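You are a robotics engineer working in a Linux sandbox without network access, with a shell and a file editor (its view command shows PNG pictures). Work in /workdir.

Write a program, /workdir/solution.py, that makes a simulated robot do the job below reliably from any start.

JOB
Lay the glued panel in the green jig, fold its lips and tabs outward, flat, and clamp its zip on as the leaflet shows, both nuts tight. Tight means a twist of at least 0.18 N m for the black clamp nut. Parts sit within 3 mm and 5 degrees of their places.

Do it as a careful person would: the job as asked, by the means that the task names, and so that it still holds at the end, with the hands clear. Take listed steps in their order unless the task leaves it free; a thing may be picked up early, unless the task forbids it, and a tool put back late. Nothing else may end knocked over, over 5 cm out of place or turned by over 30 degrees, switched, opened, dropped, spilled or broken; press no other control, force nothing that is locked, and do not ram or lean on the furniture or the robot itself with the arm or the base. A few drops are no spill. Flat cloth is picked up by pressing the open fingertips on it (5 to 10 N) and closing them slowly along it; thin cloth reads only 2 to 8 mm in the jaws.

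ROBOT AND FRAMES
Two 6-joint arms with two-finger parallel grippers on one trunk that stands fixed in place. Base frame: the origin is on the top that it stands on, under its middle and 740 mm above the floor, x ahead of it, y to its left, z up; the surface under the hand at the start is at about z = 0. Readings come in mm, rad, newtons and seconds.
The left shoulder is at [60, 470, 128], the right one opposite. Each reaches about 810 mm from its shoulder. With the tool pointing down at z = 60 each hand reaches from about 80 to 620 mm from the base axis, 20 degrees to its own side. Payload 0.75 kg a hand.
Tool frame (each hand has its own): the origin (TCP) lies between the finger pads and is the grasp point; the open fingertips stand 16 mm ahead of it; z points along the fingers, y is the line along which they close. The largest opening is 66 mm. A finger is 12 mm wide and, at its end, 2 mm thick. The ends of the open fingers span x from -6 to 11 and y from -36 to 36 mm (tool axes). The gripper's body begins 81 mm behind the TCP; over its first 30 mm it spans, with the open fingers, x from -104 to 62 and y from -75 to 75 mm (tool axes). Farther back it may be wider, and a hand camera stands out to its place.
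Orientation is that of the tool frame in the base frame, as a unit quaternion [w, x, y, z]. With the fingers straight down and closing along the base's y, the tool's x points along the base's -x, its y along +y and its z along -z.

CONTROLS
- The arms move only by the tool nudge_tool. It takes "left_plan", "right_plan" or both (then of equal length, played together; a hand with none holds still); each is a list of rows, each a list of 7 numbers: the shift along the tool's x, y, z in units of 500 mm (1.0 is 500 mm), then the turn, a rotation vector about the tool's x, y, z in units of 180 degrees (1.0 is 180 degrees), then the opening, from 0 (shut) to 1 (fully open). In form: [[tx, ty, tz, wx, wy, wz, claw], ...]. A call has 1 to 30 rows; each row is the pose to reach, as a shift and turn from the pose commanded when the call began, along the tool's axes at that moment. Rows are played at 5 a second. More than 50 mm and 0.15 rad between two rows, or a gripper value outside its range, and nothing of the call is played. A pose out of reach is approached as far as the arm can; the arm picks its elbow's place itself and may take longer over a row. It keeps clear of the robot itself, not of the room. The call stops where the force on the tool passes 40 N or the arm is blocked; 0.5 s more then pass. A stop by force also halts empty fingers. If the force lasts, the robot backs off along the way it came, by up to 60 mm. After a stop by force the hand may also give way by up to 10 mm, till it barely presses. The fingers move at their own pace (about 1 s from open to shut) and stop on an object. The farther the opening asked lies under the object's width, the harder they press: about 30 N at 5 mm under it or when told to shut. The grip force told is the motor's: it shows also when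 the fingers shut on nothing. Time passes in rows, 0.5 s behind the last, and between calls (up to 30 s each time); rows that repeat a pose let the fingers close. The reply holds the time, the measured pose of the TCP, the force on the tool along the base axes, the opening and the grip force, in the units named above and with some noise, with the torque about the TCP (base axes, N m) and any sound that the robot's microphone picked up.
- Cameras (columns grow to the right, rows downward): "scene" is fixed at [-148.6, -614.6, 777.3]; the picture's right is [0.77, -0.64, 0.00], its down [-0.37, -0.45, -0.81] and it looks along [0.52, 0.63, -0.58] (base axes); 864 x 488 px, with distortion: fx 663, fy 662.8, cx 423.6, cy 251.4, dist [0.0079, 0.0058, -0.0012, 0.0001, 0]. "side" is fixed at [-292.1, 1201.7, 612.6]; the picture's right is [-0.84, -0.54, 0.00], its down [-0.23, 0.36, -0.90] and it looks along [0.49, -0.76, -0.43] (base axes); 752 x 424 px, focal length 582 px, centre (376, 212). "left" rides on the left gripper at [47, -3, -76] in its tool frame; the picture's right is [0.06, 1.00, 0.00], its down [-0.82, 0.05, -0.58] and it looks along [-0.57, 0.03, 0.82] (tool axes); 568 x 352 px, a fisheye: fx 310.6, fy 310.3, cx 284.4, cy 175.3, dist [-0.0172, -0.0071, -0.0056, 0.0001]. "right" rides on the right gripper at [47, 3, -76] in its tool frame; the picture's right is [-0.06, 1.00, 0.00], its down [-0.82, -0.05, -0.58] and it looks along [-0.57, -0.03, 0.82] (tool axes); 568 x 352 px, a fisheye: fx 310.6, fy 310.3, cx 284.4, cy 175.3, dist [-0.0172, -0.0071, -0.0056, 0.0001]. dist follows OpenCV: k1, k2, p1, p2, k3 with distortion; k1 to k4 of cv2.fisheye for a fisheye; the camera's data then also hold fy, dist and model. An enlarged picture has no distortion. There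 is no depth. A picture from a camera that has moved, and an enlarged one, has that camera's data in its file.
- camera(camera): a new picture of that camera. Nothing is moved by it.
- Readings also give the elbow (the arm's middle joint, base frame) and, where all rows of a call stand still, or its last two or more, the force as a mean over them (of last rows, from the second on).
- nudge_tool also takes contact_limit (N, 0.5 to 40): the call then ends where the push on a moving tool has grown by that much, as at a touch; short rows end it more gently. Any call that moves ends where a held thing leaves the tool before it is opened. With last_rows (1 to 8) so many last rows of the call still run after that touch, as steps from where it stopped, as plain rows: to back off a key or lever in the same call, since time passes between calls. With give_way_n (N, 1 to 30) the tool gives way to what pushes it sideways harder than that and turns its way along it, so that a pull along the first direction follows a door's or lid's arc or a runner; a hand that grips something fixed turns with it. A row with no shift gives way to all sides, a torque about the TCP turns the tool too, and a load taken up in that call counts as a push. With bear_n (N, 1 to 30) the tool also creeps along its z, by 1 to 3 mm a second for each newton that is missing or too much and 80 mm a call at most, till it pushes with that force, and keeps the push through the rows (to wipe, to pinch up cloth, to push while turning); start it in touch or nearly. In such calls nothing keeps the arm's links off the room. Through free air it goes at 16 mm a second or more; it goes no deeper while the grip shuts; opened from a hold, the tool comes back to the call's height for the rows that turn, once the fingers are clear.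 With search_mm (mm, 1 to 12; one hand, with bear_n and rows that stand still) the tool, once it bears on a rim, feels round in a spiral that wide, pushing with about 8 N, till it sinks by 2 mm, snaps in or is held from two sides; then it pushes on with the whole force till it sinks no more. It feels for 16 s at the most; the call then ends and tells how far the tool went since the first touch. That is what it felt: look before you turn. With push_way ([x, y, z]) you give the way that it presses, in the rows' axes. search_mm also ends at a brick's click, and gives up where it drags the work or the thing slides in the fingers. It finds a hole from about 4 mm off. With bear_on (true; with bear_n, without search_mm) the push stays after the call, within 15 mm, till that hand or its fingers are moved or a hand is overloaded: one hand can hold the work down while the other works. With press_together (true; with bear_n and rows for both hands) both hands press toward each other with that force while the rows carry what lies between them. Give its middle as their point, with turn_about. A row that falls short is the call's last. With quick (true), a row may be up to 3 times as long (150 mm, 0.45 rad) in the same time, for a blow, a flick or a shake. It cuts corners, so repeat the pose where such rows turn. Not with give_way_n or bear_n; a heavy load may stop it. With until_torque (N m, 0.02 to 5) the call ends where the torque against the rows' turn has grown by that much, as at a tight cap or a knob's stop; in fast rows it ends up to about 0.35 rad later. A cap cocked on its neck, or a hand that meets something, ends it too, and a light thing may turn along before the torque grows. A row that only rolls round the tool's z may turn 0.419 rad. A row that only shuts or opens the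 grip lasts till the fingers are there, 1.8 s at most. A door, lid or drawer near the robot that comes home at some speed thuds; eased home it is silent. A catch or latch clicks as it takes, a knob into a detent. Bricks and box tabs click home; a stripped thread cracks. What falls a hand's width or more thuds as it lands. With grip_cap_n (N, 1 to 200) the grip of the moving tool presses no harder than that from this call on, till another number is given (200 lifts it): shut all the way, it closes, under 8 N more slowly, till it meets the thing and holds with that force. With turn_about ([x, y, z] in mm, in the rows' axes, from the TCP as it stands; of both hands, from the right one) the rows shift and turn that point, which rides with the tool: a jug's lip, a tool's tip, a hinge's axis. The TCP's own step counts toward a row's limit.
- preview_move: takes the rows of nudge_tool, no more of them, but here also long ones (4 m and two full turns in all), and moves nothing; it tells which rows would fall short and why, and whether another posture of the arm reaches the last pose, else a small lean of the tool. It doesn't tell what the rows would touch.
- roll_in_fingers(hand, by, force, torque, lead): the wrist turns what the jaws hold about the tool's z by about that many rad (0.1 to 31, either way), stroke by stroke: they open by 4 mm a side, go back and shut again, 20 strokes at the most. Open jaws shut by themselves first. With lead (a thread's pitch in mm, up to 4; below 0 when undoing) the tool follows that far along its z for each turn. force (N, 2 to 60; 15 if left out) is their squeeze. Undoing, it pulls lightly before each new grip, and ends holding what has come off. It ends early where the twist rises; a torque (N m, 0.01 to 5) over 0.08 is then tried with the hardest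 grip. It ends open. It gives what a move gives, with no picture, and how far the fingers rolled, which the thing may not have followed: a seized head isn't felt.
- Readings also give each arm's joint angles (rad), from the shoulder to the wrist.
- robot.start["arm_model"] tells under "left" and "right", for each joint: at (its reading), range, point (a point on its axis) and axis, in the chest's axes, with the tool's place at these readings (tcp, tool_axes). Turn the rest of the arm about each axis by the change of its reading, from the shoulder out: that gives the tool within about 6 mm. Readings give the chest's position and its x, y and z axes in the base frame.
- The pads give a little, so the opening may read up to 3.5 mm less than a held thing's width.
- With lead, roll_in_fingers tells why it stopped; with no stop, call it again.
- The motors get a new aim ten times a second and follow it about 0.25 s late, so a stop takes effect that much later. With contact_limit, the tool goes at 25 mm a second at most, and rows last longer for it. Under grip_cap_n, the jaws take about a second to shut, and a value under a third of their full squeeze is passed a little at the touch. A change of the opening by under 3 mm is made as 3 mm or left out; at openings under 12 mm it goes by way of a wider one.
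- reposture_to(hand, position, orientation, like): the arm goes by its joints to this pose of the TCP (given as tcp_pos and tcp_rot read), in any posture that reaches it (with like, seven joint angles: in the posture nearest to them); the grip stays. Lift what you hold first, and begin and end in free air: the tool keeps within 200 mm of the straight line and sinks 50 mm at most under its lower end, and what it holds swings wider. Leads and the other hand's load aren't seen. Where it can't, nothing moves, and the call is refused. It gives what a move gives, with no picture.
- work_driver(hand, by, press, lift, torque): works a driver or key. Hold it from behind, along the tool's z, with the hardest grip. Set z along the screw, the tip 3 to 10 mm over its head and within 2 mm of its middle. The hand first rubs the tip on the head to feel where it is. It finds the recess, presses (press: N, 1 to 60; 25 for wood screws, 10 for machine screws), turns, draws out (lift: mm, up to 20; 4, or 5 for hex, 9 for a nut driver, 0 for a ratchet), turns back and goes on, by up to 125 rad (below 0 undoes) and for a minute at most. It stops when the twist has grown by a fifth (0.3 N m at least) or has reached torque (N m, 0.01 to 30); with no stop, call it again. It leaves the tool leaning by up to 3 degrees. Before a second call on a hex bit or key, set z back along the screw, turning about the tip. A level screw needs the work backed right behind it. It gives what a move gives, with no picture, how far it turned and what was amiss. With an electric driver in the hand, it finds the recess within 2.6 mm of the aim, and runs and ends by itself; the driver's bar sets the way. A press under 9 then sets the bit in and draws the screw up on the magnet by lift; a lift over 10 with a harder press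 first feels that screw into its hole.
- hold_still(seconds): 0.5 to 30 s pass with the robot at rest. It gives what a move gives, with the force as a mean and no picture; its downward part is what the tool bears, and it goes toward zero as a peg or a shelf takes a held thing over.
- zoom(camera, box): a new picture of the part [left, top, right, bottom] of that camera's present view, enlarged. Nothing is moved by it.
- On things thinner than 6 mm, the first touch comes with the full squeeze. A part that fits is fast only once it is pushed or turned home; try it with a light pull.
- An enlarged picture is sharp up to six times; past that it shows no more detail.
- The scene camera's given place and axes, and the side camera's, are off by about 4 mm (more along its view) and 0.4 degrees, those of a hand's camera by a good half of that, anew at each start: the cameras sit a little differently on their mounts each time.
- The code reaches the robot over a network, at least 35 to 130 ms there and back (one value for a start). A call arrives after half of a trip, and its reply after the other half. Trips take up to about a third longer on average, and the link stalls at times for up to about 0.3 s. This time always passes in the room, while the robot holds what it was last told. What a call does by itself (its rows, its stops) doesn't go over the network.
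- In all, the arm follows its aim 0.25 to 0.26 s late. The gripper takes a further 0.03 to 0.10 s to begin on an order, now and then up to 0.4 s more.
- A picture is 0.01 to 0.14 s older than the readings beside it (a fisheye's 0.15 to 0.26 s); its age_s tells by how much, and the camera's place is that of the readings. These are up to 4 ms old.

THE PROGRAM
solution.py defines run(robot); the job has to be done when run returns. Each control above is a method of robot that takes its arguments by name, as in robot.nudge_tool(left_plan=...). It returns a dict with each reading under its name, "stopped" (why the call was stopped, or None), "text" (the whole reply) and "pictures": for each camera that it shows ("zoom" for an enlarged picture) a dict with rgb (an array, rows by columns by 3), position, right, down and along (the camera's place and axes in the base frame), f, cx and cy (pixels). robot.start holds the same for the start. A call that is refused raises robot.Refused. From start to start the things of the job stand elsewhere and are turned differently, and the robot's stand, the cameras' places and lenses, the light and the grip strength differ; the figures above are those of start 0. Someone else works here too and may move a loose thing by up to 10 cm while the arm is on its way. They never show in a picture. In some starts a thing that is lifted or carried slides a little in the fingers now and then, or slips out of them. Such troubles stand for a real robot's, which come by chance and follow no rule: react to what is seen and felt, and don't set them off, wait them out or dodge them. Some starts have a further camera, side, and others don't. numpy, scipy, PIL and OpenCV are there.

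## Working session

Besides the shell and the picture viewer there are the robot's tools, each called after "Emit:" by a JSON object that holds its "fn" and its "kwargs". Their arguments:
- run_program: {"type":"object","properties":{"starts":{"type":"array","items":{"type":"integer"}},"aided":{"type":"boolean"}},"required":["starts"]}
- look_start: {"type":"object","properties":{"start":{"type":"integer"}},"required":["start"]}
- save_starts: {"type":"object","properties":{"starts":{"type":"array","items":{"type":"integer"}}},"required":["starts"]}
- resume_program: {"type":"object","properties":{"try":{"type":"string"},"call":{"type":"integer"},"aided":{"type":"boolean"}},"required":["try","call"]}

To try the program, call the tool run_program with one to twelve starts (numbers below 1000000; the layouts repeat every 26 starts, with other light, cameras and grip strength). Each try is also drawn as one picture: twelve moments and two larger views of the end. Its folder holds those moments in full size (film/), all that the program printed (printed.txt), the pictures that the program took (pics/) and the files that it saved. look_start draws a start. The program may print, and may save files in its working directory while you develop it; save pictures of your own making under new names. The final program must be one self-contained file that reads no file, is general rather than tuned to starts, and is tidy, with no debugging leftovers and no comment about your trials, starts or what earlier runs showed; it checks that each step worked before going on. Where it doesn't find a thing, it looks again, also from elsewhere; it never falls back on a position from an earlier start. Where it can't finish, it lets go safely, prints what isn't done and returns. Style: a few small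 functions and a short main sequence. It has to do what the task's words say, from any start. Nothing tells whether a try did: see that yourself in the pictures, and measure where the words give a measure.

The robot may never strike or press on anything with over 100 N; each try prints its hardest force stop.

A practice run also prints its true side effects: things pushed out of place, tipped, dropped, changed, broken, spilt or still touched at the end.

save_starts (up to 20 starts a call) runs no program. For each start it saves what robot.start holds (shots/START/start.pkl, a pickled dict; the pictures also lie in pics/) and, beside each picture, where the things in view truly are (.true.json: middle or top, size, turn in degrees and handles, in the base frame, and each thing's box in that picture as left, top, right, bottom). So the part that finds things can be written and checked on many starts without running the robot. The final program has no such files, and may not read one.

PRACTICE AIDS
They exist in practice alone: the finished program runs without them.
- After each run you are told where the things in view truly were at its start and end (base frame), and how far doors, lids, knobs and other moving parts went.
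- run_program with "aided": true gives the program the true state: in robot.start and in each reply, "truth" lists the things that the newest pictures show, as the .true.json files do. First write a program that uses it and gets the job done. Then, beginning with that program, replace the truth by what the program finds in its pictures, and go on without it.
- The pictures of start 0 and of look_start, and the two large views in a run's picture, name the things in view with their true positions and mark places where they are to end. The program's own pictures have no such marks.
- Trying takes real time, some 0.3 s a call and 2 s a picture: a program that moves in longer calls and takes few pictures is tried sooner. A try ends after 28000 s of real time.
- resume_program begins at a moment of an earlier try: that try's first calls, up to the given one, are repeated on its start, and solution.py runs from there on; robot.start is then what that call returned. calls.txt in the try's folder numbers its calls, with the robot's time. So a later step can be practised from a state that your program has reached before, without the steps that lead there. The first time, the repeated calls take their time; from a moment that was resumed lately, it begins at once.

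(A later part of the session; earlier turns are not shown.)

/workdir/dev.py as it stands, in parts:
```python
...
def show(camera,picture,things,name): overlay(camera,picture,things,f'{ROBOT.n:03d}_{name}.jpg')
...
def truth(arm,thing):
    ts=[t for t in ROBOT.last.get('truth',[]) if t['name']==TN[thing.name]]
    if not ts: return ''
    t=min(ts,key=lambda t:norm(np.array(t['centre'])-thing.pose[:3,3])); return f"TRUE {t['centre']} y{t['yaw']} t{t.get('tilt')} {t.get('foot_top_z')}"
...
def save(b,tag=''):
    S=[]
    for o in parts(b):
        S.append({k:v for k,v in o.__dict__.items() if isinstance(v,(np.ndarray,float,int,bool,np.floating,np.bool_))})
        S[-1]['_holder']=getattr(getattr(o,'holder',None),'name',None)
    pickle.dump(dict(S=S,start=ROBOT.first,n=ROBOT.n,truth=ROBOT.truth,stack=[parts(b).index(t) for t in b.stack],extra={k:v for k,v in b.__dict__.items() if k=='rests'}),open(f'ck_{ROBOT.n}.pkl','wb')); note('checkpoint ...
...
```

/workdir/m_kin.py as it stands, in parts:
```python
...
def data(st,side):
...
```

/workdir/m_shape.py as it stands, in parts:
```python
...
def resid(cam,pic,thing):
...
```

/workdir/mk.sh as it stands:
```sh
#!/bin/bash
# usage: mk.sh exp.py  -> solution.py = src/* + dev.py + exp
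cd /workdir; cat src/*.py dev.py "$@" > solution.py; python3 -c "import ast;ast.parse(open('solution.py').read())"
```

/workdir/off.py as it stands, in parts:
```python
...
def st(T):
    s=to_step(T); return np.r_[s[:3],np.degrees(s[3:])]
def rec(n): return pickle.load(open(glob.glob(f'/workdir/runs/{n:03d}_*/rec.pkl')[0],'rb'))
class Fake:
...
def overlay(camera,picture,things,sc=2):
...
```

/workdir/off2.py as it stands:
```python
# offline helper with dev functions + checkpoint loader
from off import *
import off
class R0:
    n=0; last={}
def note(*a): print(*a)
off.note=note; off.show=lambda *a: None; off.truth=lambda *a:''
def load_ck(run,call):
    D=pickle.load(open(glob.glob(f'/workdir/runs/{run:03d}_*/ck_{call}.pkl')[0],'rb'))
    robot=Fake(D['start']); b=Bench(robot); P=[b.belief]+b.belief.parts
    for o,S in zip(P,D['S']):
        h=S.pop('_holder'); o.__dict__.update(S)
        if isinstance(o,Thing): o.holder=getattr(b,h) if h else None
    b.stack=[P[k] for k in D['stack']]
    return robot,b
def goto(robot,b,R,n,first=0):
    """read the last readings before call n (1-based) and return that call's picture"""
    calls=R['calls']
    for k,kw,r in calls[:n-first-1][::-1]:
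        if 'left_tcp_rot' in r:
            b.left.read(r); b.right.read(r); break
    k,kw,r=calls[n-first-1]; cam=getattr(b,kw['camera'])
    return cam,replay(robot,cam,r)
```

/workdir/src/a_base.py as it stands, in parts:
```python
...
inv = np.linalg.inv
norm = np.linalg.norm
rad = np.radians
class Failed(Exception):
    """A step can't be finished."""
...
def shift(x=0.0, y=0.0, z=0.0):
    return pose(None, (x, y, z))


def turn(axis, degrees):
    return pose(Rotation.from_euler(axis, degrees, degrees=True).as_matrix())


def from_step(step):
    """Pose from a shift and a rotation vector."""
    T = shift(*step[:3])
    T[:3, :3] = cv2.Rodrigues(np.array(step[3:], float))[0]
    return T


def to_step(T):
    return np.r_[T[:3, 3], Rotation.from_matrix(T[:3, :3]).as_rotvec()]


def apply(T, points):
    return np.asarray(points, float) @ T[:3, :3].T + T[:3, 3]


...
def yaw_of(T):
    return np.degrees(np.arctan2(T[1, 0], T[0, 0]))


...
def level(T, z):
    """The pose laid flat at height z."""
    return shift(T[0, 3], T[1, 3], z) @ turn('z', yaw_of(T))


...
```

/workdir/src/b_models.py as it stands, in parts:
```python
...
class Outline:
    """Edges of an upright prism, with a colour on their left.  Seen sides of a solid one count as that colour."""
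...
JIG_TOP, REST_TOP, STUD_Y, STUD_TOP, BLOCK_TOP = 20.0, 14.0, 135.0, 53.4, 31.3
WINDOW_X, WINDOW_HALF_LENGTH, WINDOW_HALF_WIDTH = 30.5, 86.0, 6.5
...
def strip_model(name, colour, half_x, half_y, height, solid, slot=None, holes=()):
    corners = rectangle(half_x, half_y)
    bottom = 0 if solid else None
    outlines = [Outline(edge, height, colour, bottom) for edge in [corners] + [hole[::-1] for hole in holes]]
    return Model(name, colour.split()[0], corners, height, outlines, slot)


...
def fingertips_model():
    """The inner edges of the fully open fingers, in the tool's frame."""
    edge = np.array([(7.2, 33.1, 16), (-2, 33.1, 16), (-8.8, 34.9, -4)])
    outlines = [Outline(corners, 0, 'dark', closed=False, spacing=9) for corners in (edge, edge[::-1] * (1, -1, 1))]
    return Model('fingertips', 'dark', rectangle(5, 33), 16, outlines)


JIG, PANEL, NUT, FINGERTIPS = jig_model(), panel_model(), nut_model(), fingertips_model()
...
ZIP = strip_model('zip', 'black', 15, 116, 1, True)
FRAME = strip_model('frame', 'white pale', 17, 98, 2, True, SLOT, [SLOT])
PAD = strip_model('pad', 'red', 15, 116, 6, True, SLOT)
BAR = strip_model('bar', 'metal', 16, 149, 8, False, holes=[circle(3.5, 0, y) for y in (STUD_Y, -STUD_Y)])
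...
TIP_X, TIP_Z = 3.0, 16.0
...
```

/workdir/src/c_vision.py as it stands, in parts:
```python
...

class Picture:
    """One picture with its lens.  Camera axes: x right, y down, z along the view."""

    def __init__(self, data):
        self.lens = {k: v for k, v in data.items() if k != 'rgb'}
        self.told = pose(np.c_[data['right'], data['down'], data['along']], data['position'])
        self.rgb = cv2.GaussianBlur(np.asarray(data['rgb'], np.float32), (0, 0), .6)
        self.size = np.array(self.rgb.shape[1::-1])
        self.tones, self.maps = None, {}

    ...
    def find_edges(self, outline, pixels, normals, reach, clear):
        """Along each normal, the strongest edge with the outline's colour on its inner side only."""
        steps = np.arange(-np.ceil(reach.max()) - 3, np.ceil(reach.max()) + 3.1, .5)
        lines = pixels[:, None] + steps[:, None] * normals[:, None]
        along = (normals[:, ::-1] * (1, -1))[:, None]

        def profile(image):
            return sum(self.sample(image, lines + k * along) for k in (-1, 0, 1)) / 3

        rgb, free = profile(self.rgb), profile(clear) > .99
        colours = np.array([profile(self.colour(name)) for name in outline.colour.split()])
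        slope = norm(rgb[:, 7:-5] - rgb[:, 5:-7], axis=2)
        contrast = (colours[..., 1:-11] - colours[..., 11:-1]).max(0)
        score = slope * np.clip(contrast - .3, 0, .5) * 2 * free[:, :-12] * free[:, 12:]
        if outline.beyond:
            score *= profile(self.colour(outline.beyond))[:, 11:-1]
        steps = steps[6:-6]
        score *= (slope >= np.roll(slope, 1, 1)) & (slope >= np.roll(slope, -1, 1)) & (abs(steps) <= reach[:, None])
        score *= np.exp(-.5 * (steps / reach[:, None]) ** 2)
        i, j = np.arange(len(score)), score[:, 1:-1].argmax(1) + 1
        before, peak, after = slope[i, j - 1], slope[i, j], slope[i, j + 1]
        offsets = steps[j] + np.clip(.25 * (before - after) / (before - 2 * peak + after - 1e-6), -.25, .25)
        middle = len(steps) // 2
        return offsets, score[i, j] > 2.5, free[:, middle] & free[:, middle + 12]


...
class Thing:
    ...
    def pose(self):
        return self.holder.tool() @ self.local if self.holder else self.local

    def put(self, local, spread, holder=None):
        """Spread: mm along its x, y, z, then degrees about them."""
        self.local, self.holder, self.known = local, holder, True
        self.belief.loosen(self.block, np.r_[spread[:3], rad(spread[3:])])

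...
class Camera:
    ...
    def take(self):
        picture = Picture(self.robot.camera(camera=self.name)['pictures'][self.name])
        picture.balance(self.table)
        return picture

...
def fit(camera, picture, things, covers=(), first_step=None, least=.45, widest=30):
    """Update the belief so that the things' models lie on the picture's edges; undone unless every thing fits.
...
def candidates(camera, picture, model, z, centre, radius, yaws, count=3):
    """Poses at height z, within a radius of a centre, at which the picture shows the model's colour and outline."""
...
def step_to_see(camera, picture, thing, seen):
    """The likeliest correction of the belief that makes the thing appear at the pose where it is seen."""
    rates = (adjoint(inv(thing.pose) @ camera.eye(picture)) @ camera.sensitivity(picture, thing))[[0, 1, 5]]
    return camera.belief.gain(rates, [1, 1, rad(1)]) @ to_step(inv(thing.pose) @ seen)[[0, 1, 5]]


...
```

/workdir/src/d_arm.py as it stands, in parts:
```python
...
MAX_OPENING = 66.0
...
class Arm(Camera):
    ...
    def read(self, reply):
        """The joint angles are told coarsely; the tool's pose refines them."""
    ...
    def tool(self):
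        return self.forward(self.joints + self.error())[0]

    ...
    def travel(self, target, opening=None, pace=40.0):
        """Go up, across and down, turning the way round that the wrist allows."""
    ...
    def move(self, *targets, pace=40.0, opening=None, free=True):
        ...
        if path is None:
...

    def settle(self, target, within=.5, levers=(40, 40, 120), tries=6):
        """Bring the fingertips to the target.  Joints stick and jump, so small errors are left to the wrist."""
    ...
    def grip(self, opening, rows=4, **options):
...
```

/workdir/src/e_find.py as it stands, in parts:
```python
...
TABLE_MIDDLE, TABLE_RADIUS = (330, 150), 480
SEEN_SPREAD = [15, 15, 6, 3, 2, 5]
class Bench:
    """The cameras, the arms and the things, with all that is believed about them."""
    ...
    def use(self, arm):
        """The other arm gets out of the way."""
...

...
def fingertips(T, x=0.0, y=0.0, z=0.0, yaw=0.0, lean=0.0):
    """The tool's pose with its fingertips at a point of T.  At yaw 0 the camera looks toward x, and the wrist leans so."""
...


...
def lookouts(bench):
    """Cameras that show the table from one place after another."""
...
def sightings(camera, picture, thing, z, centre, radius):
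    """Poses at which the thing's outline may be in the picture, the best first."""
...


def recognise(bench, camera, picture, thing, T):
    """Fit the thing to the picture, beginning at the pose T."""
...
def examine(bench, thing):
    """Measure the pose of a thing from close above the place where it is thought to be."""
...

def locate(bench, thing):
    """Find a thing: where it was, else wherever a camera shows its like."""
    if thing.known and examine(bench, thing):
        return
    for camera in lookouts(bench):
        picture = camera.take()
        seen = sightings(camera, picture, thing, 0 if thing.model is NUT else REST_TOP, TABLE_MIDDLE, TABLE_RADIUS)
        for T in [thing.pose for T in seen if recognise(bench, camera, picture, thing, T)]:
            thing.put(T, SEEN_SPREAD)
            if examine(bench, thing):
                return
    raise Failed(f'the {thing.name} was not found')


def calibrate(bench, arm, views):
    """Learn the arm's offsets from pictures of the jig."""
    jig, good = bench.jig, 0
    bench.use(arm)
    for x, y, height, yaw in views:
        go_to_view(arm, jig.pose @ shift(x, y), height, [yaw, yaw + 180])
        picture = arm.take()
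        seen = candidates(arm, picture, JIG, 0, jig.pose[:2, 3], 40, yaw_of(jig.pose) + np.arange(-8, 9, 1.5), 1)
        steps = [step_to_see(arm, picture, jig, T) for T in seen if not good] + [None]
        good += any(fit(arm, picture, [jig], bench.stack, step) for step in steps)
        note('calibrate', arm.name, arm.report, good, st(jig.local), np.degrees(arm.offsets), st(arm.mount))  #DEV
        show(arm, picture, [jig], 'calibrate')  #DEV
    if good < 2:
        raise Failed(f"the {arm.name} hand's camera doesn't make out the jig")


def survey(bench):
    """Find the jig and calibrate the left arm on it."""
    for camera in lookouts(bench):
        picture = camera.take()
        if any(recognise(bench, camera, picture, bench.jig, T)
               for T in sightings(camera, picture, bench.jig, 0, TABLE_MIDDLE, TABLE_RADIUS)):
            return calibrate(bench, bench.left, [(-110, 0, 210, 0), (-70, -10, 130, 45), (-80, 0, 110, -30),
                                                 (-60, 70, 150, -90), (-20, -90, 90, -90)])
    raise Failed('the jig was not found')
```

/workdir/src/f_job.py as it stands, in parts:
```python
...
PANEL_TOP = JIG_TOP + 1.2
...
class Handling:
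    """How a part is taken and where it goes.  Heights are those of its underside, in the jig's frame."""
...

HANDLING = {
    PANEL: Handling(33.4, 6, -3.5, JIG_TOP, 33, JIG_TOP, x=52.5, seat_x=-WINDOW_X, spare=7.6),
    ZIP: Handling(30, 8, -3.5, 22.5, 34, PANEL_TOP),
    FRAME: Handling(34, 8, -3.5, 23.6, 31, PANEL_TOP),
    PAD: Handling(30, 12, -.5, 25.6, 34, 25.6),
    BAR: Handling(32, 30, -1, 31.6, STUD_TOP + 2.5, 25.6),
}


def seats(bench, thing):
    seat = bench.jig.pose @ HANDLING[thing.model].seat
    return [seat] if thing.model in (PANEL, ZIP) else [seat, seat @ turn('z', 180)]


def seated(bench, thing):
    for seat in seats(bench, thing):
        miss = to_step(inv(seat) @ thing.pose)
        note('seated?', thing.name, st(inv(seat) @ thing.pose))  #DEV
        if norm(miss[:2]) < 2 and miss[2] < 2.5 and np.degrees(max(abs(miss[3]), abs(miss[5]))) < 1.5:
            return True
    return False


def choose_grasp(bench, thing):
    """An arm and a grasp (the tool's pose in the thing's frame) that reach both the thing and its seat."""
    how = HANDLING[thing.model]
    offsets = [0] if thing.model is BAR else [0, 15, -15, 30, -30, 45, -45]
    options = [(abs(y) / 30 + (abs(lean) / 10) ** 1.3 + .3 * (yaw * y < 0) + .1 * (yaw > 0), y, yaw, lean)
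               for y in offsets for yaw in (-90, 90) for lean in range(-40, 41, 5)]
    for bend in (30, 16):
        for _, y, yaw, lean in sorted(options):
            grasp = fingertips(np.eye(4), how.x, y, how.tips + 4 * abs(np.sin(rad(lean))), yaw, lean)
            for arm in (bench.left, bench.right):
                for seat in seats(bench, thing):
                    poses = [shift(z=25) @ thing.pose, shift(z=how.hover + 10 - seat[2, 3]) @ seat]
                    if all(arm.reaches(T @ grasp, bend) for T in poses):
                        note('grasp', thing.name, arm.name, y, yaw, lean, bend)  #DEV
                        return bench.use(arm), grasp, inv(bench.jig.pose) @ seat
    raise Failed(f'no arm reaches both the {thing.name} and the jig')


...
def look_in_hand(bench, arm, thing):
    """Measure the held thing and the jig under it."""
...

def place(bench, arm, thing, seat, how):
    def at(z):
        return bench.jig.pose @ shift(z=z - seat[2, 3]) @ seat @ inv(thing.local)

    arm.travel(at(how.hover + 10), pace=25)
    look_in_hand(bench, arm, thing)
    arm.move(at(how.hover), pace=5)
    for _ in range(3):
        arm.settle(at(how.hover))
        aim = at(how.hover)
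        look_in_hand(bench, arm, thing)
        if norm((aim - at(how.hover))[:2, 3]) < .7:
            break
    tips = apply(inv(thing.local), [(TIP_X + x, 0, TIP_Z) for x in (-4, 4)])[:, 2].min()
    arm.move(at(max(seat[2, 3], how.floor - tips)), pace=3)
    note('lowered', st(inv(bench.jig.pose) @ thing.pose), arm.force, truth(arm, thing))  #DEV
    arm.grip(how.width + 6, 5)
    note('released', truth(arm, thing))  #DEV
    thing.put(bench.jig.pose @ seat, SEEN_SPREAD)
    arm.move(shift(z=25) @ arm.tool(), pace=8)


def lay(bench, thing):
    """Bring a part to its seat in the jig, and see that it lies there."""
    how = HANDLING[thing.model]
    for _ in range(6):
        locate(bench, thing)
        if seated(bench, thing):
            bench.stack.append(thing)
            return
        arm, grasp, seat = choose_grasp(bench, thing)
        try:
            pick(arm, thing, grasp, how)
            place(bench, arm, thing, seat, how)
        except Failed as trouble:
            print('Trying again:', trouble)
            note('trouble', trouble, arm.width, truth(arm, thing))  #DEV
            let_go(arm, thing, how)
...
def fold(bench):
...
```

```bash
cd /workdir && sed -i 's/edge = np.array(\[(7.2, 33.1, 16), (-2, 33.1, 16), (-8.8, 34.9, -4)\])/edge = np.array([(7.6, 33.1, 16), (-1.6, 33.1, 16), (-8.4, 34.9, -4)])/' src/b_models.py && cat > replay28.py <<'EOF'
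from off2 import *
from m_shape import resid
import off
off.note=lambda *a: None
R27=rec(27); R=rec(28)
robot=Fake(R27['start']); b=Bench(robot)
b.jig.put(shift(344,166),[15,15,.1,.02,.02,4])
for n in (3,5,7,9,11,13,57,59,61,63):
    cam,pic=goto(robot,b,R27,n)
    steps=[None]
    if n in (5,57): steps=[step_to_see(cam,pic,b.jig,T) for T in candidates(cam,pic,JIG,0,b.jig.pose[:2,3],40,yaw_of(b.jig.pose)+np.arange(-8,9,1.5),1)]
    ok=fit(cam,pic,[b.jig],(),steps[0],widest=8 if n==3 else 30); print(n,ok,cam.report,st(b.jig.local),st(cam.mount))
for n,name,T in [(67,'zip',shift(381,-82,14)@turn('z',71)),(85,'zip',shift(0,0,23)),(89,'frame',shift(360,-145,14)@turn('z',71)),(101,'frame',shift(360,-145,14)@turn('z',71)),(118,'frame',shift(0,0,24)),(122,'pad',shift(436,169,14)@turn('z',-1.6)),(122,'bar',shift(499,168,14)@turn('z',-1.6))]+[(n,'pad',shift(0,0,26)) for n in (145,162,178,196,215)]:
    t=getattr(b,name); cam,pic=goto(robot,b,R,n,63); inj=T[0,3]==0
    fit(cam,pic,[b.jig],[t] if t.known else [],widest=11)
    t.put(b.jig.pose@T if inj else T,SEEN_SPREAD); ok=fit(cam,pic,[t],widest=22)
    sd=np.sqrt(np.diag(b.belief.cov)[t.block])
    print(n,name,ok,cam.report,st(inv(b.jig.pose)@t.pose if inj else t.pose),'sd',sd[2],np.degrees(sd[3:5]))
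    for s in resid(cam,pic,t): print('     ',s)
    if n==85: cv2.imwrite('v/m.png',overlay(cam,pic,[t],5)[50:600,600:2300])
EOF
python3 replay28.py
```

```text
3 True [0.5, '301/379 e111/162'] [343.37 166.71  -0.     0.    -0.    -0.39] [ 0.06 -1.28 -2.87 -0.17 -0.02  0.03]
5 True [1.2, '207/213 e73/76'] [342.04 166.83  -0.     0.    -0.    -0.37] [ 3.41 -0.39 -1.04  0.01  0.12  0.02]
7 True [3.5, '137/149 e39/49'] [340.34 168.01  -0.     0.    -0.    -0.29] [ 3.48 -0.9  -1.11 -0.31  0.08 -0.  ]
9 True [2.9, '147/201 e40/81'] [341.36 166.79  -0.    -0.     0.    -0.35] [ 3.47 -0.95 -1.11 -0.39  0.1   0.03]
11 True [1.2, '183/222 e65/93'] [338.67 164.77  -0.    -0.     0.    -0.24] [ 3.44 -1.05 -1.17 -0.4   0.12  0.03]
13 True [0.9, '68/95 e16/40'] [336.7  164.74  -0.    -0.     0.    -0.15] [ 3.47 -1.07 -1.17 -0.39  0.1   0.01]Traceback (most recent call last):
  File "/workdir/replay28.py", line 12, in <module>
    ok=fit(cam,pic,[b.jig],(),steps[0],widest=8 if n==3 else 30); print(n,ok,cam.report,st(b.jig.local),st(cam.mount))
                              ~~~~~^^^
IndexError: list index out of range
```

View /workdir/v/m.png

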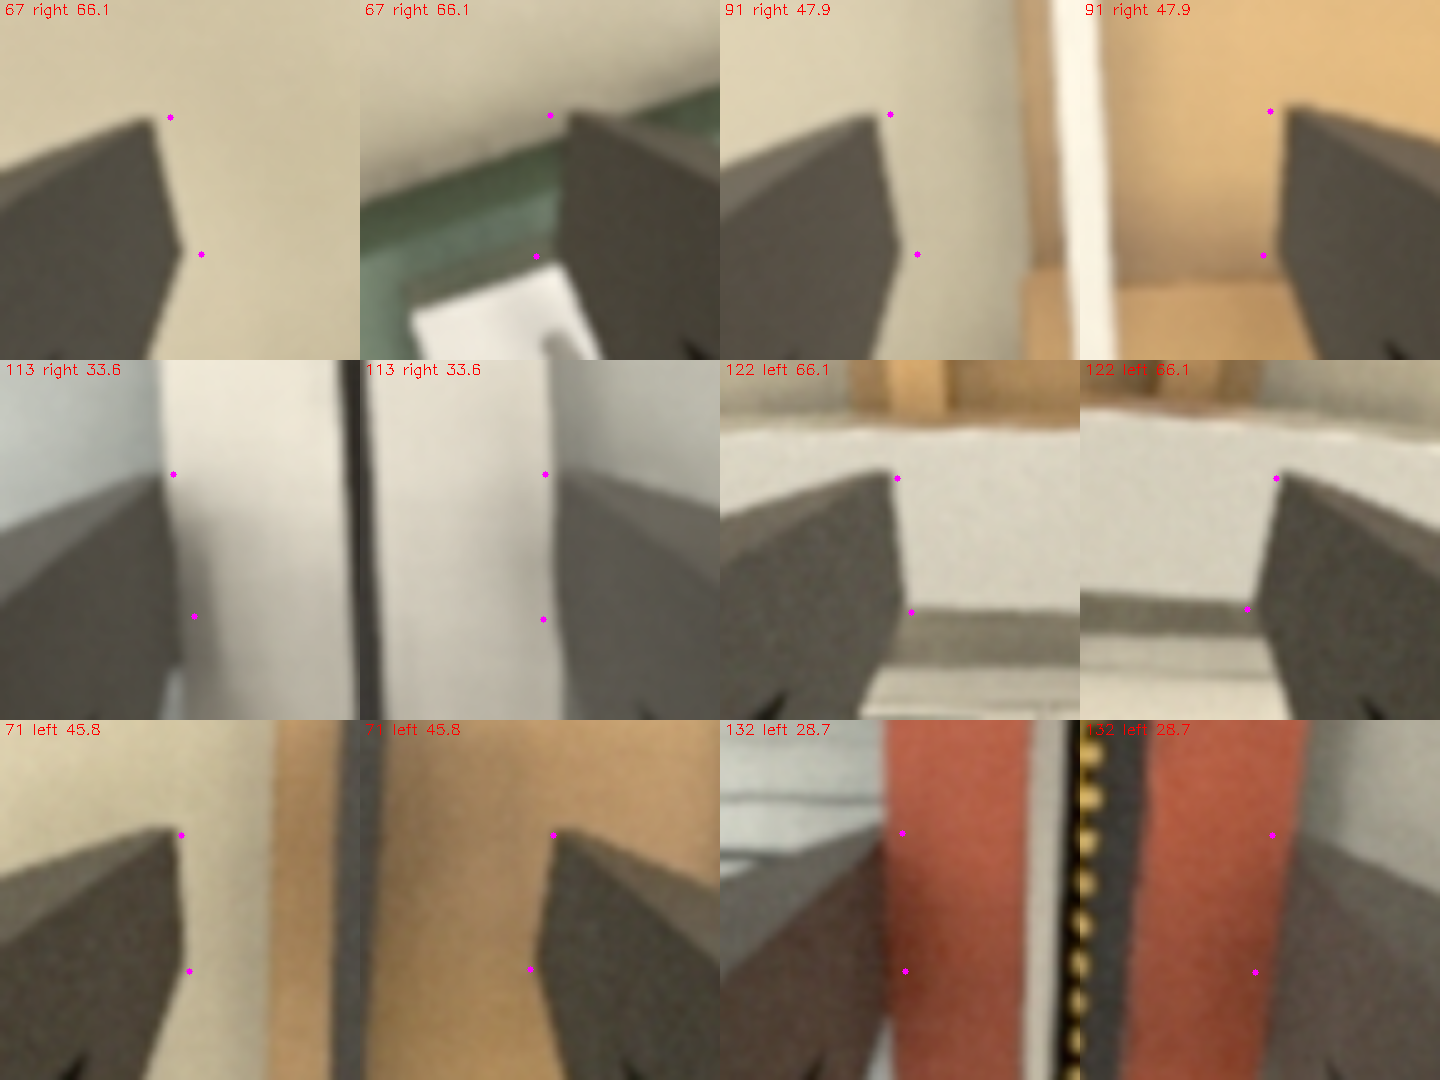

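```bash
cd /workdir && sed -i 's/np.arange(-8,9,1.5),1)\]$/np.arange(-8,9,1.5),1)]+[None]/' replay28.py && python3 replay28.py | tail -42
```

```text
3 True [0.5, '301/379 e111/162'] [343.37 166.71  -0.     0.    -0.    -0.39] [ 0.06 -1.28 -2.87 -0.17 -0.02  0.03]
5 True [1.2, '207/213 e73/76'] [342.04 166.83  -0.     0.    -0.    -0.37] [ 3.41 -0.39 -1.04  0.01  0.12  0.02]
7 True [3.5, '137/149 e39/49'] [340.34 168.01  -0.     0.    -0.    -0.29] [ 3.48 -0.9  -1.11 -0.31  0.08 -0.  ]
9 True [2.9, '147/201 e40/81'] [341.36 166.79  -0.    -0.     0.    -0.35] [ 3.47 -0.95 -1.11 -0.39  0.1   0.03]
11 True [1.2, '183/222 e65/93'] [338.67 164.77  -0.    -0.     0.    -0.24] [ 3.44 -1.05 -1.17 -0.4   0.12  0.03]
13 True [0.9, '68/95 e16/40'] [336.7  164.74  -0.    -0.     0.    -0.15] [ 3.47 -1.07 -1.17 -0.39  0.1   0.01]
57 True [1.4, '232/314 e72/122'] [336.56 164.46  -0.    -0.     0.    -0.15] [0.17 0.44 4.83 0.01 0.01 0.06]
59 True [0.5, '120/165 e17/54'] [336.59 164.53  -0.    -0.     0.    -0.15] [ 0.19  0.37  4.84 -0.06  0.    0.06]
61 True [1.1, '99/167 e18/59'] [336.39 164.14  -0.    -0.     0.    -0.17] [-0.02  0.17  4.77 -0.12  0.11  0.11]
63 True [0.7, '140/235 e48/105'] [336.52 164.1   -0.    -0.     0.    -0.15] [-0.05  0.13  4.75 -0.15  0.13  0.12]
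67 zip True [0.3, '138/140 e24/24'] [382.69 -83.12  12.59  -0.48   0.85  70.9 ] sd 0.7099121649241316 [1.01 1.24]
       +x:-0.04(-0.05px,58) -x:-0.06(-0.08px,58) +y:+0.03(+0.03px,12) -y:+0.04(+0.05px,12)
85 zip True [6.0, '123/140 e17/24'] [-0.33 -1.69 24.87 -0.42  4.82 -0.03] sd 0.6297276147579701 [1.14 1.09]
       +x:-0.16(-0.19px,56) -x:-0.16(-0.20px,57) +y:+0.56(+0.61px,7) -y:+0.21(+0.23px,12)
89 frame True [0.2, '214/214 e32/32'] [ 360.92 -145.39   13.52    0.32   -0.96   70.86] sd 0.7825324074037283 [1.02 1.18]
       +x:-0.02(-0.03px,49) -x:+0.05(+0.06px,49) +y:-0.12(-0.14px,12) -y:-0.07(-0.08px,12)
       +x:-0.04(-0.05px,42) -x:-0.15(-0.19px,42) +y:-0.73(-0.87px,4) -y:-0.70(-0.83px,4)
101 frame True [0.2, '214/214 e32/32'] [ 361.01 -145.46   13.81    0.61   -0.78   70.95] sd 0.7719365022749028 [1.01 1.19]
       +x:-0.02(-0.02px,49) -x:+0.07(+0.09px,49) +y:-0.12(-0.14px,12) -y:-0.11(-0.12px,12)
       +x:-0.04(-0.05px,42) -x:-0.15(-0.19px,42) +y:-0.46(-0.54px,4) -y:-0.76(-0.91px,4)
118 frame True [0.2, '197/214 e30/32'] [ 1.12 -0.21 25.94  0.74  0.03 -0.5 ] sd 0.4403960072328961 [1.05 1.08]
       +x:-0.04(-0.05px,37) -x:-0.04(-0.05px,46) +y:-0.04(-0.05px,12) -y:-0.01(-0.02px,12)
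       +x:-0.05(-0.06px,42) -x:-0.03(-0.04px,42) +y:-0.81(-0.99px,4) -y:-0.36(-0.44px,4)
122 pad True [0.2, '129/140 e24/24'] [437.5  170.15  12.16  -0.55   0.12  -1.88] sd 1.0192750579930372 [1.06 1.54]
       +x:-0.03(-0.04px,58) -x:-0.15(-0.19px,58) +y:+0.00(+0.00px,12) -y:+0.02(+0.02px,12)
122 bar True [0.0, '71/72 e0/0'] [499.95 167.97  14.96   0.16  -0.18  -1.71] sd 3.398793510260858 [1.71 1.73]
       +x:+0.01(+0.01px,34) -x:+0.08(+0.10px,48)
      
      
145 pad True [0.4, '129/140 e23/24'] [ 0.01  1.54 29.04  0.77  0.48  0.07] sd 0.4751751596568618 [1.14 1.62]
       +x:-0.29(-0.35px,58) -x:-0.20(-0.24px,58) +y:+0.18(+0.19px,12) -y:+0.11(+0.12px,12)
162 pad True [0.7, '125/140 e24/24'] [-0.61  1.83 30.32  1.23  0.03  0.11] sd 0.44077451436181586 [1.14 1.57]
       +x:-0.33(-0.40px,58) -x:-0.18(-0.24px,58) +y:+0.13(+0.14px,12) -y:+0.08(+0.08px,12)
178 pad True [0.8, '129/140 e23/24'] [-0.    2.09 30.64  1.11  0.27 -0.04] sd 0.44857493080340477 [1.15 1.61]
       +x:-0.35(-0.42px,58) -x:-0.21(-0.27px,58) +y:+0.14(+0.16px,12) -y:+0.07(+0.08px,12)
196 pad True [0.7, '128/140 e24/24'] [-0.92  1.91 30.56  1.15 -0.06  0.09] sd 0.43642787638777397 [1.11 1.57]
       +x:-0.22(-0.27px,58) -x:-0.20(-0.26px,58) +y:+0.11(+0.12px,12) -y:+0.03(+0.04px,12)
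215 pad True [0.5, '132/140 e24/24'] [ 0.08  1.95 29.84  0.87  0.2  -0.02] sd 0.43417011733680855 [1.12 1.57]
       +x:-0.27(-0.32px,58) -x:-0.19(-0.24px,58) +y:+0.14(+0.15px,12) -y:+0.14(+0.15px,12)
```

View /workdir/v/m.png

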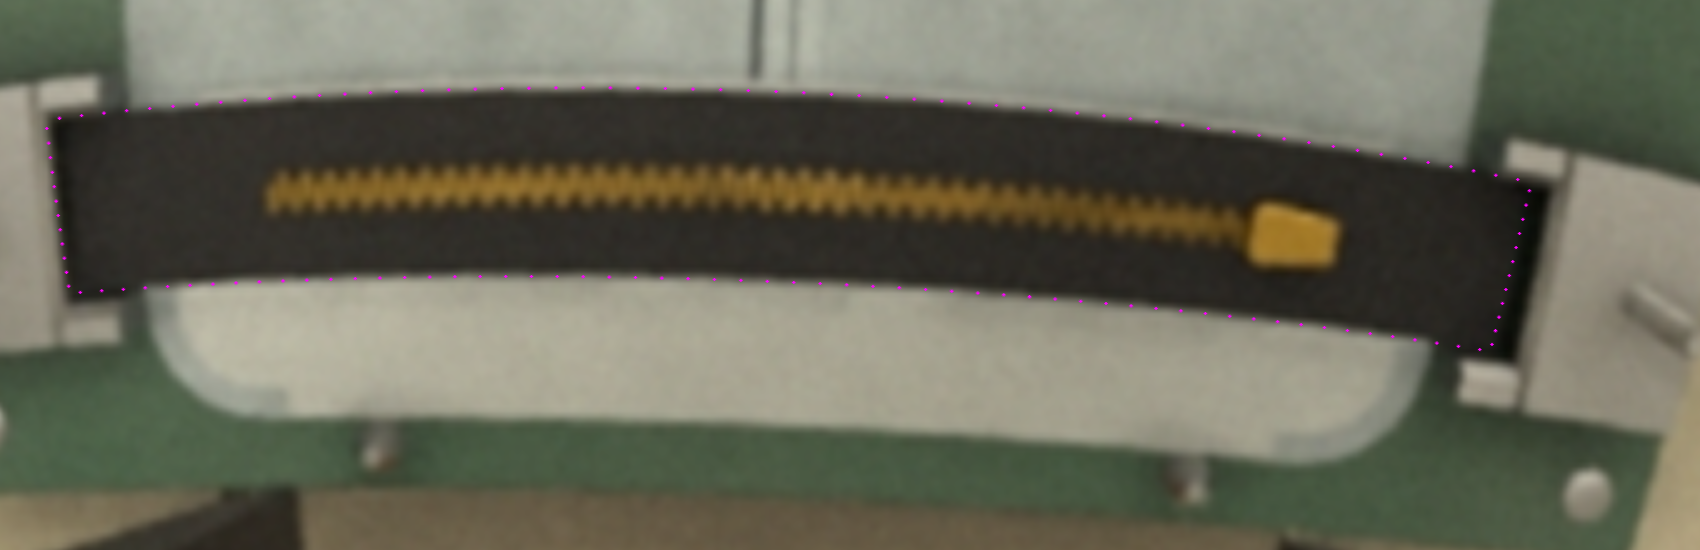

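```bash
cd /workdir && cp src/c_vision.py /tmp/c_vision_gamma.py && python3 - <<'EOF'
p='src/c_vision.py'; s=open(p).read()
s=s.replace("""        self.size = np.array(self.rgb.shape[1::-1])
""","""        self.light = cv2.GaussianBlur((np.asarray(data['rgb'], np.float32) / 255) ** GAMMA, (0, 0), .6)
        self.size = np.array(self.rgb.shape[1::-1])
""")
s=s.replace("rgb, free = profile(self.rgb), profile(clear) > .99","light, free = profile(self.light), profile(clear) > .99")
s=s.replace("slope = norm(rgb[:, 7:-5] - rgb[:, 5:-7], axis=2)","slope = norm(light[:, 7:-5] - light[:, 5:-7], axis=2) * 255 / GAMMA\n        slope /= (light.mean((1, 2))[:, None] + 1e-3) ** (1 - 1 / GAMMA)")
s=s.replace("class Picture:","GAMMA = 2.2\n\n\nclass Picture:")
open(p,'w').write(s)
EOF
python3 replay28.py | tail -42
```

```text
3 True [0.3, '297/379 e109/162'] [342.9  166.14  -0.     0.    -0.    -0.4 ] [ 0.07 -0.86 -1.74 -0.18 -0.03  0.05]
5 True [1.3, '198/211 e70/76'] [341.57 166.49  -0.     0.    -0.    -0.37] [ 3.42 -0.41 -1.32  0.01  0.12  0.02]
7 True [3.4, '134/149 e37/49'] [339.43 167.74  -0.     0.    -0.    -0.27] [ 3.49 -0.83 -1.34 -0.31  0.08  0.  ]
9 True [2.8, '146/201 e39/81'] [340.29 166.66  -0.    -0.     0.    -0.32] [ 3.45 -0.88 -1.34 -0.38  0.11  0.03]
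11 True [0.9, '181/222 e64/93'] [337.99 164.98  -0.    -0.     0.    -0.23] [ 3.44 -0.97 -1.38 -0.4   0.13  0.04]
13 True [0.8, '67/95 e16/40'] [336.19 165.15  -0.    -0.     0.    -0.15] [ 3.45 -1.   -1.38 -0.39  0.11  0.02]
57 True [1.5, '226/315 e72/123'] [335.93 164.65  -0.     0.     0.    -0.16] [0.2  0.47 4.48 0.03 0.01 0.05]
59 True [0.6, '120/166 e18/55'] [335.93 164.62  -0.     0.     0.    -0.16] [ 0.26  0.37  4.49 -0.07 -0.02  0.04]
61 True [0.6, '97/167 e18/59'] [335.84 164.45  -0.     0.     0.    -0.17] [ 0.09  0.35  4.48 -0.08  0.07  0.09]
63 True [0.9, '136/235 e49/105'] [335.86 164.27  -0.     0.     0.    -0.17] [ 0.04  0.32  4.47 -0.09  0.1   0.1 ]
67 zip True [0.2, '137/140 e24/24'] [381.7  -82.7   13.3    0.63  -0.78  70.88] sd 0.7216732074057051 [1.   1.35]
       +x:+0.06(+0.07px,58) -x:+0.07(+0.09px,58) +y:-0.05(-0.05px,12) -y:-0.04(-0.05px,12)
85 zip True [6.9, '125/140 e22/24'] [-1.26  0.   29.61  0.03  4.77  0.09] sd 0.5422640275612621 [1.18 1.07]
       +x:-0.20(-0.24px,57) -x:-0.18(-0.24px,57) +y:+0.50(+0.54px,10) -y:+0.37(+0.41px,12)
89 frame True [0.1, '206/214 e24/32'] [ 360.08 -144.7    12.89    0.26   -0.63   70.86] sd 0.7816944187178556 [1.09 1.22]
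       +x:-0.16(-0.21px,49) -x:-0.13(-0.16px,49) +y:-0.01(-0.01px,12) -y:+0.01(+0.01px,12)
       +x:-0.32(-0.41px,42) -x:-0.47(-0.58px,42) +y:-1.24(-1.46px,4) -y:-1.16(-1.38px,4)
101 frame True [0.2, '206/214 e24/32'] [ 360.01 -144.58   13.05    0.56   -0.61   70.91] sd 0.7761549581894277 [1.08 1.24]
       +x:-0.15(-0.18px,49) -x:-0.11(-0.14px,49) +y:-0.00(-0.00px,12) -y:-0.00(-0.00px,12)
       +x:-0.30(-0.38px,42) -x:-0.41(-0.52px,42) +y:-1.02(-1.20px,4) -y:-1.19(-1.43px,4)
118 frame True [0.3, '191/214 e24/32'] [ 1.3   0.12 25.11  0.15 -1.02 -0.6 ] sd 0.45427971455171035 [1.16 1.18]
       +x:-0.14(-0.18px,37) -x:-0.09(-0.12px,46) +y:-0.03(-0.04px,12) -y:-0.00(-0.00px,12)
       +x:-0.31(-0.42px,42) -x:-0.36(-0.47px,42) +y:-1.41(-1.74px,4) -y:-1.04(-1.27px,4)
122 pad True [0.2, '109/140 e24/24'] [436.7  168.33  12.28   1.08  -0.3   -1.49] sd 1.056030175455762 [1.15 1.59]
       +x:-0.30(-0.37px,58) -x:-0.80(-1.02px,58) +y:+0.13(+0.15px,12) -y:+0.14(+0.15px,12)
122 bar True [0.1, '72/72 e0/0'] [500.04 167.96  12.93  -0.19   0.24  -1.96] sd 3.4436573592788244 [1.69 1.72]
       +x:-0.04(-0.04px,34) -x:+0.06(+0.07px,46)
      
      
145 pad True [0.1, '133/140 e24/24'] [ 0.4   3.55 26.91  0.11  0.   -0.13] sd 0.45977756954627996 [1.07 1.58]
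       +x:+0.02(+0.03px,58) -x:+0.01(+0.01px,58) +y:+0.03(+0.04px,12) -y:+0.00(+0.00px,12)
162 pad True [0.2, '134/140 e24/24'] [-0.05  4.04 27.39  0.79 -0.04 -0.08] sd 0.4292911720613512 [1.1  1.57]
       +x:-0.01(-0.01px,58) -x:-0.02(-0.02px,58) +y:+0.04(+0.04px,12) -y:-0.01(-0.01px,12)
178 pad True [0.2, '131/140 e24/24'] [ 0.62  4.66 27.36  0.48  0.15 -0.21] sd 0.43468042172317906 [1.08 1.58]
       +x:+0.05(+0.06px,58) -x:-0.01(-0.01px,58) +y:+0.02(+0.02px,12) -y:+0.02(+0.02px,11)
196 pad True [0.2, '134/140 e24/24'] [-0.29  4.21 27.47  0.65  0.19 -0.18] sd 0.43572624097000184 [1.1  1.57]
       +x:-0.02(-0.02px,58) -x:-0.12(-0.15px,58) +y:+0.05(+0.05px,12) -y:+0.03(+0.03px,12)
215 pad True [0.1, '134/140 e24/24'] [ 0.6   4.22 27.26  0.18 -0.   -0.19] sd 0.43302922381520564 [1.06 1.57]
       +x:-0.00(-0.01px,58) -x:+0.03(+0.04px,58) +y:-0.02(-0.02px,12) -y:+0.03(+0.04px,12)
```

```bash
cd /workdir && cp /tmp/c_vision_gamma.py src/c_vision.py && python3 - <<'EOF'
p='src/b_models.py'; s=open(p).read()
s=s.replace("""    bottom = 0 if solid else None
    outlines = [Outline(edge, height, colour, bottom) for edge in [corners] + [hole[::-1] for hole in holes]]
""","""    outlines = [Outline(corners, height, colour, 0 if solid else None)] + [Outline(h[::-1], height, colour) for h in holes]
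""")
open(p,'w').write(s)

p='src/e_find.py'; s=open(p).read()
a=s.index('def locate'); b=s.index('def calibrate')
s=s[:a]+'''def look_aslant(bench, thing):
    """A second view of a thing in the jig, which tells how high its ends lie."""
    arm = bench.use(bench.left)
    arm.travel(fingertips(bench.jig.pose @ shift(0, 0, JIG_TOP) @ turn('y', -25), x=15, z=125), MAX_OPENING)
    picture = arm.take()
    fit(arm, picture, [bench.jig], bench.stack + [thing], widest=11)
    note('jig', arm.report)  #DEV
    seen = fit(arm, picture, [thing], widest=16)
    note('aslant', thing.name, arm.report, seen)  #DEV
    show(arm, picture, [bench.jig, thing], 'aslant_' + thing.name)  #DEV
    return seen


def locate(bench, thing):
    """Find a thing: where it was, else wherever a camera shows its like."""
    if thing.known and examine(bench, thing):
        return
    tried = []
    for camera in lookouts(bench):
        picture = camera.take()
        seen = sightings(camera, picture, thing, 0 if thing.model is NUT else REST_TOP, TABLE_MIDDLE, TABLE_RADIUS)
        for T in [thing.pose for T in seen if recognise(bench, camera, picture, thing, T)]:
            if all(norm((T - other)[:2, 3]) > 60 for other in tried):
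                tried.append(T)
                thing.put(T, SEEN_SPREAD)
                if examine(bench, thing):
                    return
    raise Failed(f'the {thing.name} was not found')


'''+s[b:]
a=s.index('def survey')
s=s[:a]+'''def survey(bench):
    """Find the jig and calibrate both arms on it."""
    for camera in lookouts(bench):
        picture = camera.take()
        if any(recognise(bench, camera, picture, bench.jig, T)
               for T in sightings(camera, picture, bench.jig, 0, TABLE_MIDDLE, TABLE_RADIUS)):
            break
    else:
        raise Failed('the jig was not found')
    calibrate(bench, bench.left, [(-110, 0, 210, 0), (-70, -10, 130, 45), (-80, 0, 110, -30), (-60, 70, 150, -90),
                                  (-20, -90, 90, -90)])
    calibrate(bench, bench.right, [(-60, -100, 200, 90), (-40, -120, 120, 45), (-20, -110, 100, 135), (0, -90, 90, -70)])
'''
open(p,'w').write(s)

p='src/f_job.py'; s=open(p).read()
a=s.index('HANDLING = {'); b=s.index('def choose_grasp')
s=s[:a]+'''HANDLING = {
    PANEL: Handling(33.4, 6, -3.5, JIG_TOP, 33, JIG_TOP, x=52.5, seat_x=-WINDOW_X, spare=7.6),
    ZIP: Handling(30, 8, -3, 22.9, 35, PANEL_TOP),
    FRAME: Handling(34, 8, -3, 24, 31, PANEL_TOP),
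    PAD: Handling(30, 12, .5, 26, 35, 26),
    BAR: Handling(32, 30, -1, 32, STUD_TOP + 3, 26),
}


def seats(bench, thing):
    """The part's place in the jig's frame, either way round if it may be.  Frame and pad have to clear the slider."""
    seat = HANDLING[thing.model].seat
    if thing.model in (FRAME, PAD):
        zip_ = inv(bench.jig.pose) @ bench.zip.pose
        seat = level(shift(y=-zip_[1, 3]) @ zip_, seat[2, 3])
    return [seat] if thing.model in (PANEL, ZIP) else [seat, seat @ turn('z', 180)]


def seated(bench, thing):
    """Whether the part lies flat in its place."""
    def miss():
        return min((to_step(inv(bench.jig.pose @ seat) @ thing.pose) for seat in seats(bench, thing)),
                   key=lambda step: abs(step[5]))

    if norm(miss()[:2]) > 15 or not look_aslant(bench, thing):
        return False
    x, y, z, pitch, roll, yaw = miss()
    note('seated?', thing.name, st(from_step(miss())), truth(bench.left, thing))  #DEV
    return np.hypot(x, y) < 3 and z < 2.5 and abs(pitch) < rad(.55) and abs(yaw) < rad(2)


'''+s[b:]
s=s.replace("poses = [shift(z=25) @ thing.pose, shift(z=how.hover + 10 - seat[2, 3]) @ seat]","poses = [shift(z=25) @ thing.pose, shift(z=how.hover + 10 - seat[2, 3]) @ bench.jig.pose @ seat]")
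s=s.replace("return bench.use(arm), grasp, inv(bench.jig.pose) @ seat","return bench.use(arm), grasp, seat")
a=s.index('def place'); b=s.index('def lay')
s=s[:a]+'''def place(bench, arm, thing, seat, how):
    def at(z, y=0.0, tilt=0.0):
        return bench.jig.pose @ shift(0, y, z) @ turn('x', tilt) @ shift(z=-seat[2, 3]) @ seat @ inv(thing.local)

    arm.travel(at(how.hover + 10), pace=25)
    look_in_hand(bench, arm, thing)
    arm.move(at(how.hover), pace=5)
    for _ in range(3):
        arm.settle(at(how.hover))
        aim = at(how.hover)
        look_in_hand(bench, arm, thing)
        if norm((aim - at(how.hover))[:2, 3]) < .7:
            break
    tips = apply(inv(thing.local), [(TIP_X + x, 0, TIP_Z) for x in (-4, 4)])[:, 2].min()
    low = max(seat[2, 3], how.floor + .5 - tips)
    if thing.model in (ZIP, PAD):
        # One end dips into its pocket and is pushed up to the wall; then the other end has room.
        side = -np.sign((inv(bench.jig.pose) @ arm.tool())[1, 0])
        dipped = 27 + 116 * np.sin(rad(3))
        arm.move(at(how.hover, -4 * side), at(dipped, -4 * side, -3 * side), pace=3)
        note('dipped', st(inv(bench.jig.pose) @ thing.pose), arm.force, truth(arm, thing))  #DEV
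        arm.move(at(dipped, 2.5 * side, -3 * side), pace=2, free=False)
        note('pushed', st(inv(bench.jig.pose) @ thing.pose), arm.force, truth(arm, thing))  #DEV
        arm.move(at(low + 1.5, 2 * side), at(low, .5 * side), pace=2, free=False)
        arm.grip(arm.opening)
    else:
        arm.move(at(low), pace=3)
    if thing.model is FRAME:
        arm.settle(at(low), within=.4, tries=3)
    note('lowered', st(inv(bench.jig.pose) @ thing.pose), arm.force, truth(arm, thing))  #DEV
    arm.grip(how.width + 6, 5)
    note('released', truth(arm, thing))  #DEV
    thing.put(bench.jig.pose @ seat, SEEN_SPREAD)
    arm.move(shift(z=25) @ arm.tool(), pace=8)


'''+s[b:]
open(p,'w').write(s)
EOF
cat > e3.py <<'EOF'
def main(robot):
    b=Bench(robot); survey(b); save(b,'survey')
    lay(b,b.panel); save(b,'panel')
    fold(b); save(b,'fold')
    for t in (b.zip,b.frame,b.pad,b.bar):
        lay(b,t); save(b,t.name)
EOF
./mk.sh e3.py
```

```text
(no output)
```

Emit:
{"fn": "run_program", "kwargs": {"starts": [0], "aided": true}}

```text
start 0: the program crashed; ended at 350 s after 153 calls; force stops 0; side effects: none; picture: runs/029_start0/film.png
truly, at the start (base frame, mm): glued purse panel middle [341.0, 488.0, 15.0], turned -89.0 degrees; black zip middle [383.0, -82.0, 17.0], turned -19.0 degrees; white stiffener frame middle [362.0, -144.0, 15.0], turned -19.0 degrees; red press pad middle [438.0, 169.0, 17.0], turned -92.0 degrees; press bar middle [502.0, 168.0, 18.0], turned -92.0 degrees; black clamp nut middle [187.0, 311.0, 8.0], turned 86.0 degrees; black clamp nut middle [575.0, 447.0, 8.0], turned 150.0 degrees; letter r type middle [388.0, -461.0, 20.0], turned 90.0 degrees; letter m type middle [442.0, -483.0, 20.0], turned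 -90.0 degrees; letter e type middle [388.0, -417.0, 20.0], turned -90.0 degrees; letter t type middle [442.0, -439.0, 20.0], turned -90.0 degrees; type board middle [415.0, -505.0, 5.0], turned -90.0 degrees; leaflet middle [609.0, -505.0, 133.0], turned -90.0 degrees; slotted plate middle [370.0, -315.0, 17.0], turned 0.0 degrees; plate rest middle [370.0, -315.0, 7.0], turned -90.0 degrees; lower window lip middle [365.0, 489.0, 19.0], turned to 68.0 degrees (shut 0.0, open 110.0)
truly, at the end (base frame, mm): glued purse panel middle [306.0, 164.0, 21.0], turned -90.0 degrees; black zip middle [336.0, 165.0, 25.0], turned -90.0 degrees; white stiffener frame middle [362.0, -144.0, 15.0], turned -19.0 degrees; red press pad middle [438.0, 169.0, 17.0], turned -92.0 degrees; press bar middle [502.0, 168.0, 18.0], turned -92.0 degrees; black clamp nut middle [187.0, 311.0, 8.0], turned 86.0 degrees; black clamp nut middle [575.0, 447.0, 8.0], turned 150.0 degrees; upper window lip middle [344.0, 164.0, 22.0], turned to -0.0 degrees (shut 0.0, open 110.0); lower window lip middle [328.0, 164.0, 22.0], turned to -0.0 degrees (shut 0.0, open 110.0); bar rest middle [470.0, 168.0, 7.0], turned -92.0 degrees; letter r type middle [388.0, -461.0, 20.0], turned 90.0 degrees; letter e type middle [388.0, -417.0, 20.0], turned -90.0 degrees; type board middle [415.0, -505.0, 5.0], turned -90.0 degrees; letter m type middle [442.0, -483.0, 20.0], turned -90.0 degrees; letter t type middle [442.0, -439.0, 20.0], turned -90.0 degrees; slotted plate middle [370.0, -315.0, 17.0], turned 0.0 degrees
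truly, parts that move: lower window lip turns from 0 (shut) to 110 (open) degrees: 68 at the start, -0 to 68 on the way, -0 at the end; upper window lip turns from 0 (shut) to 110 (open) degrees: 68 at the start, -0 to 68 on the way, -0 at the end; second end tab turns from 0 (shut) to 110 (open) degrees: 68 at the start, -0 to 68 on the way, -0 at the end; first end tab turns from 0 (shut) to 110 (open) degrees: 68 at the start, -0 to 68 on the way, -0 at the end
Trying again: the fingers missed the zip
Trying again: the fingers missed the zip
Trying again: the fingers missed the zip
Trying again: the fingers missed the zip
Trying again: the fingers missed the zip
Traceback (most recent call last):
  File "solution.py", line 1135, in run
    try: main(robot)
         ~~~~^^^^^^^
  File "solution.py", line 1165, in main
    lay(b,t); save(b,t.name)
    ~~~^^^^^
  File "solution.py", line 1051, in lay
    raise Failed(f"the {thing.name} can't be brought to its place")
<run_path>.Failed: the zip can't be brought to its place
```

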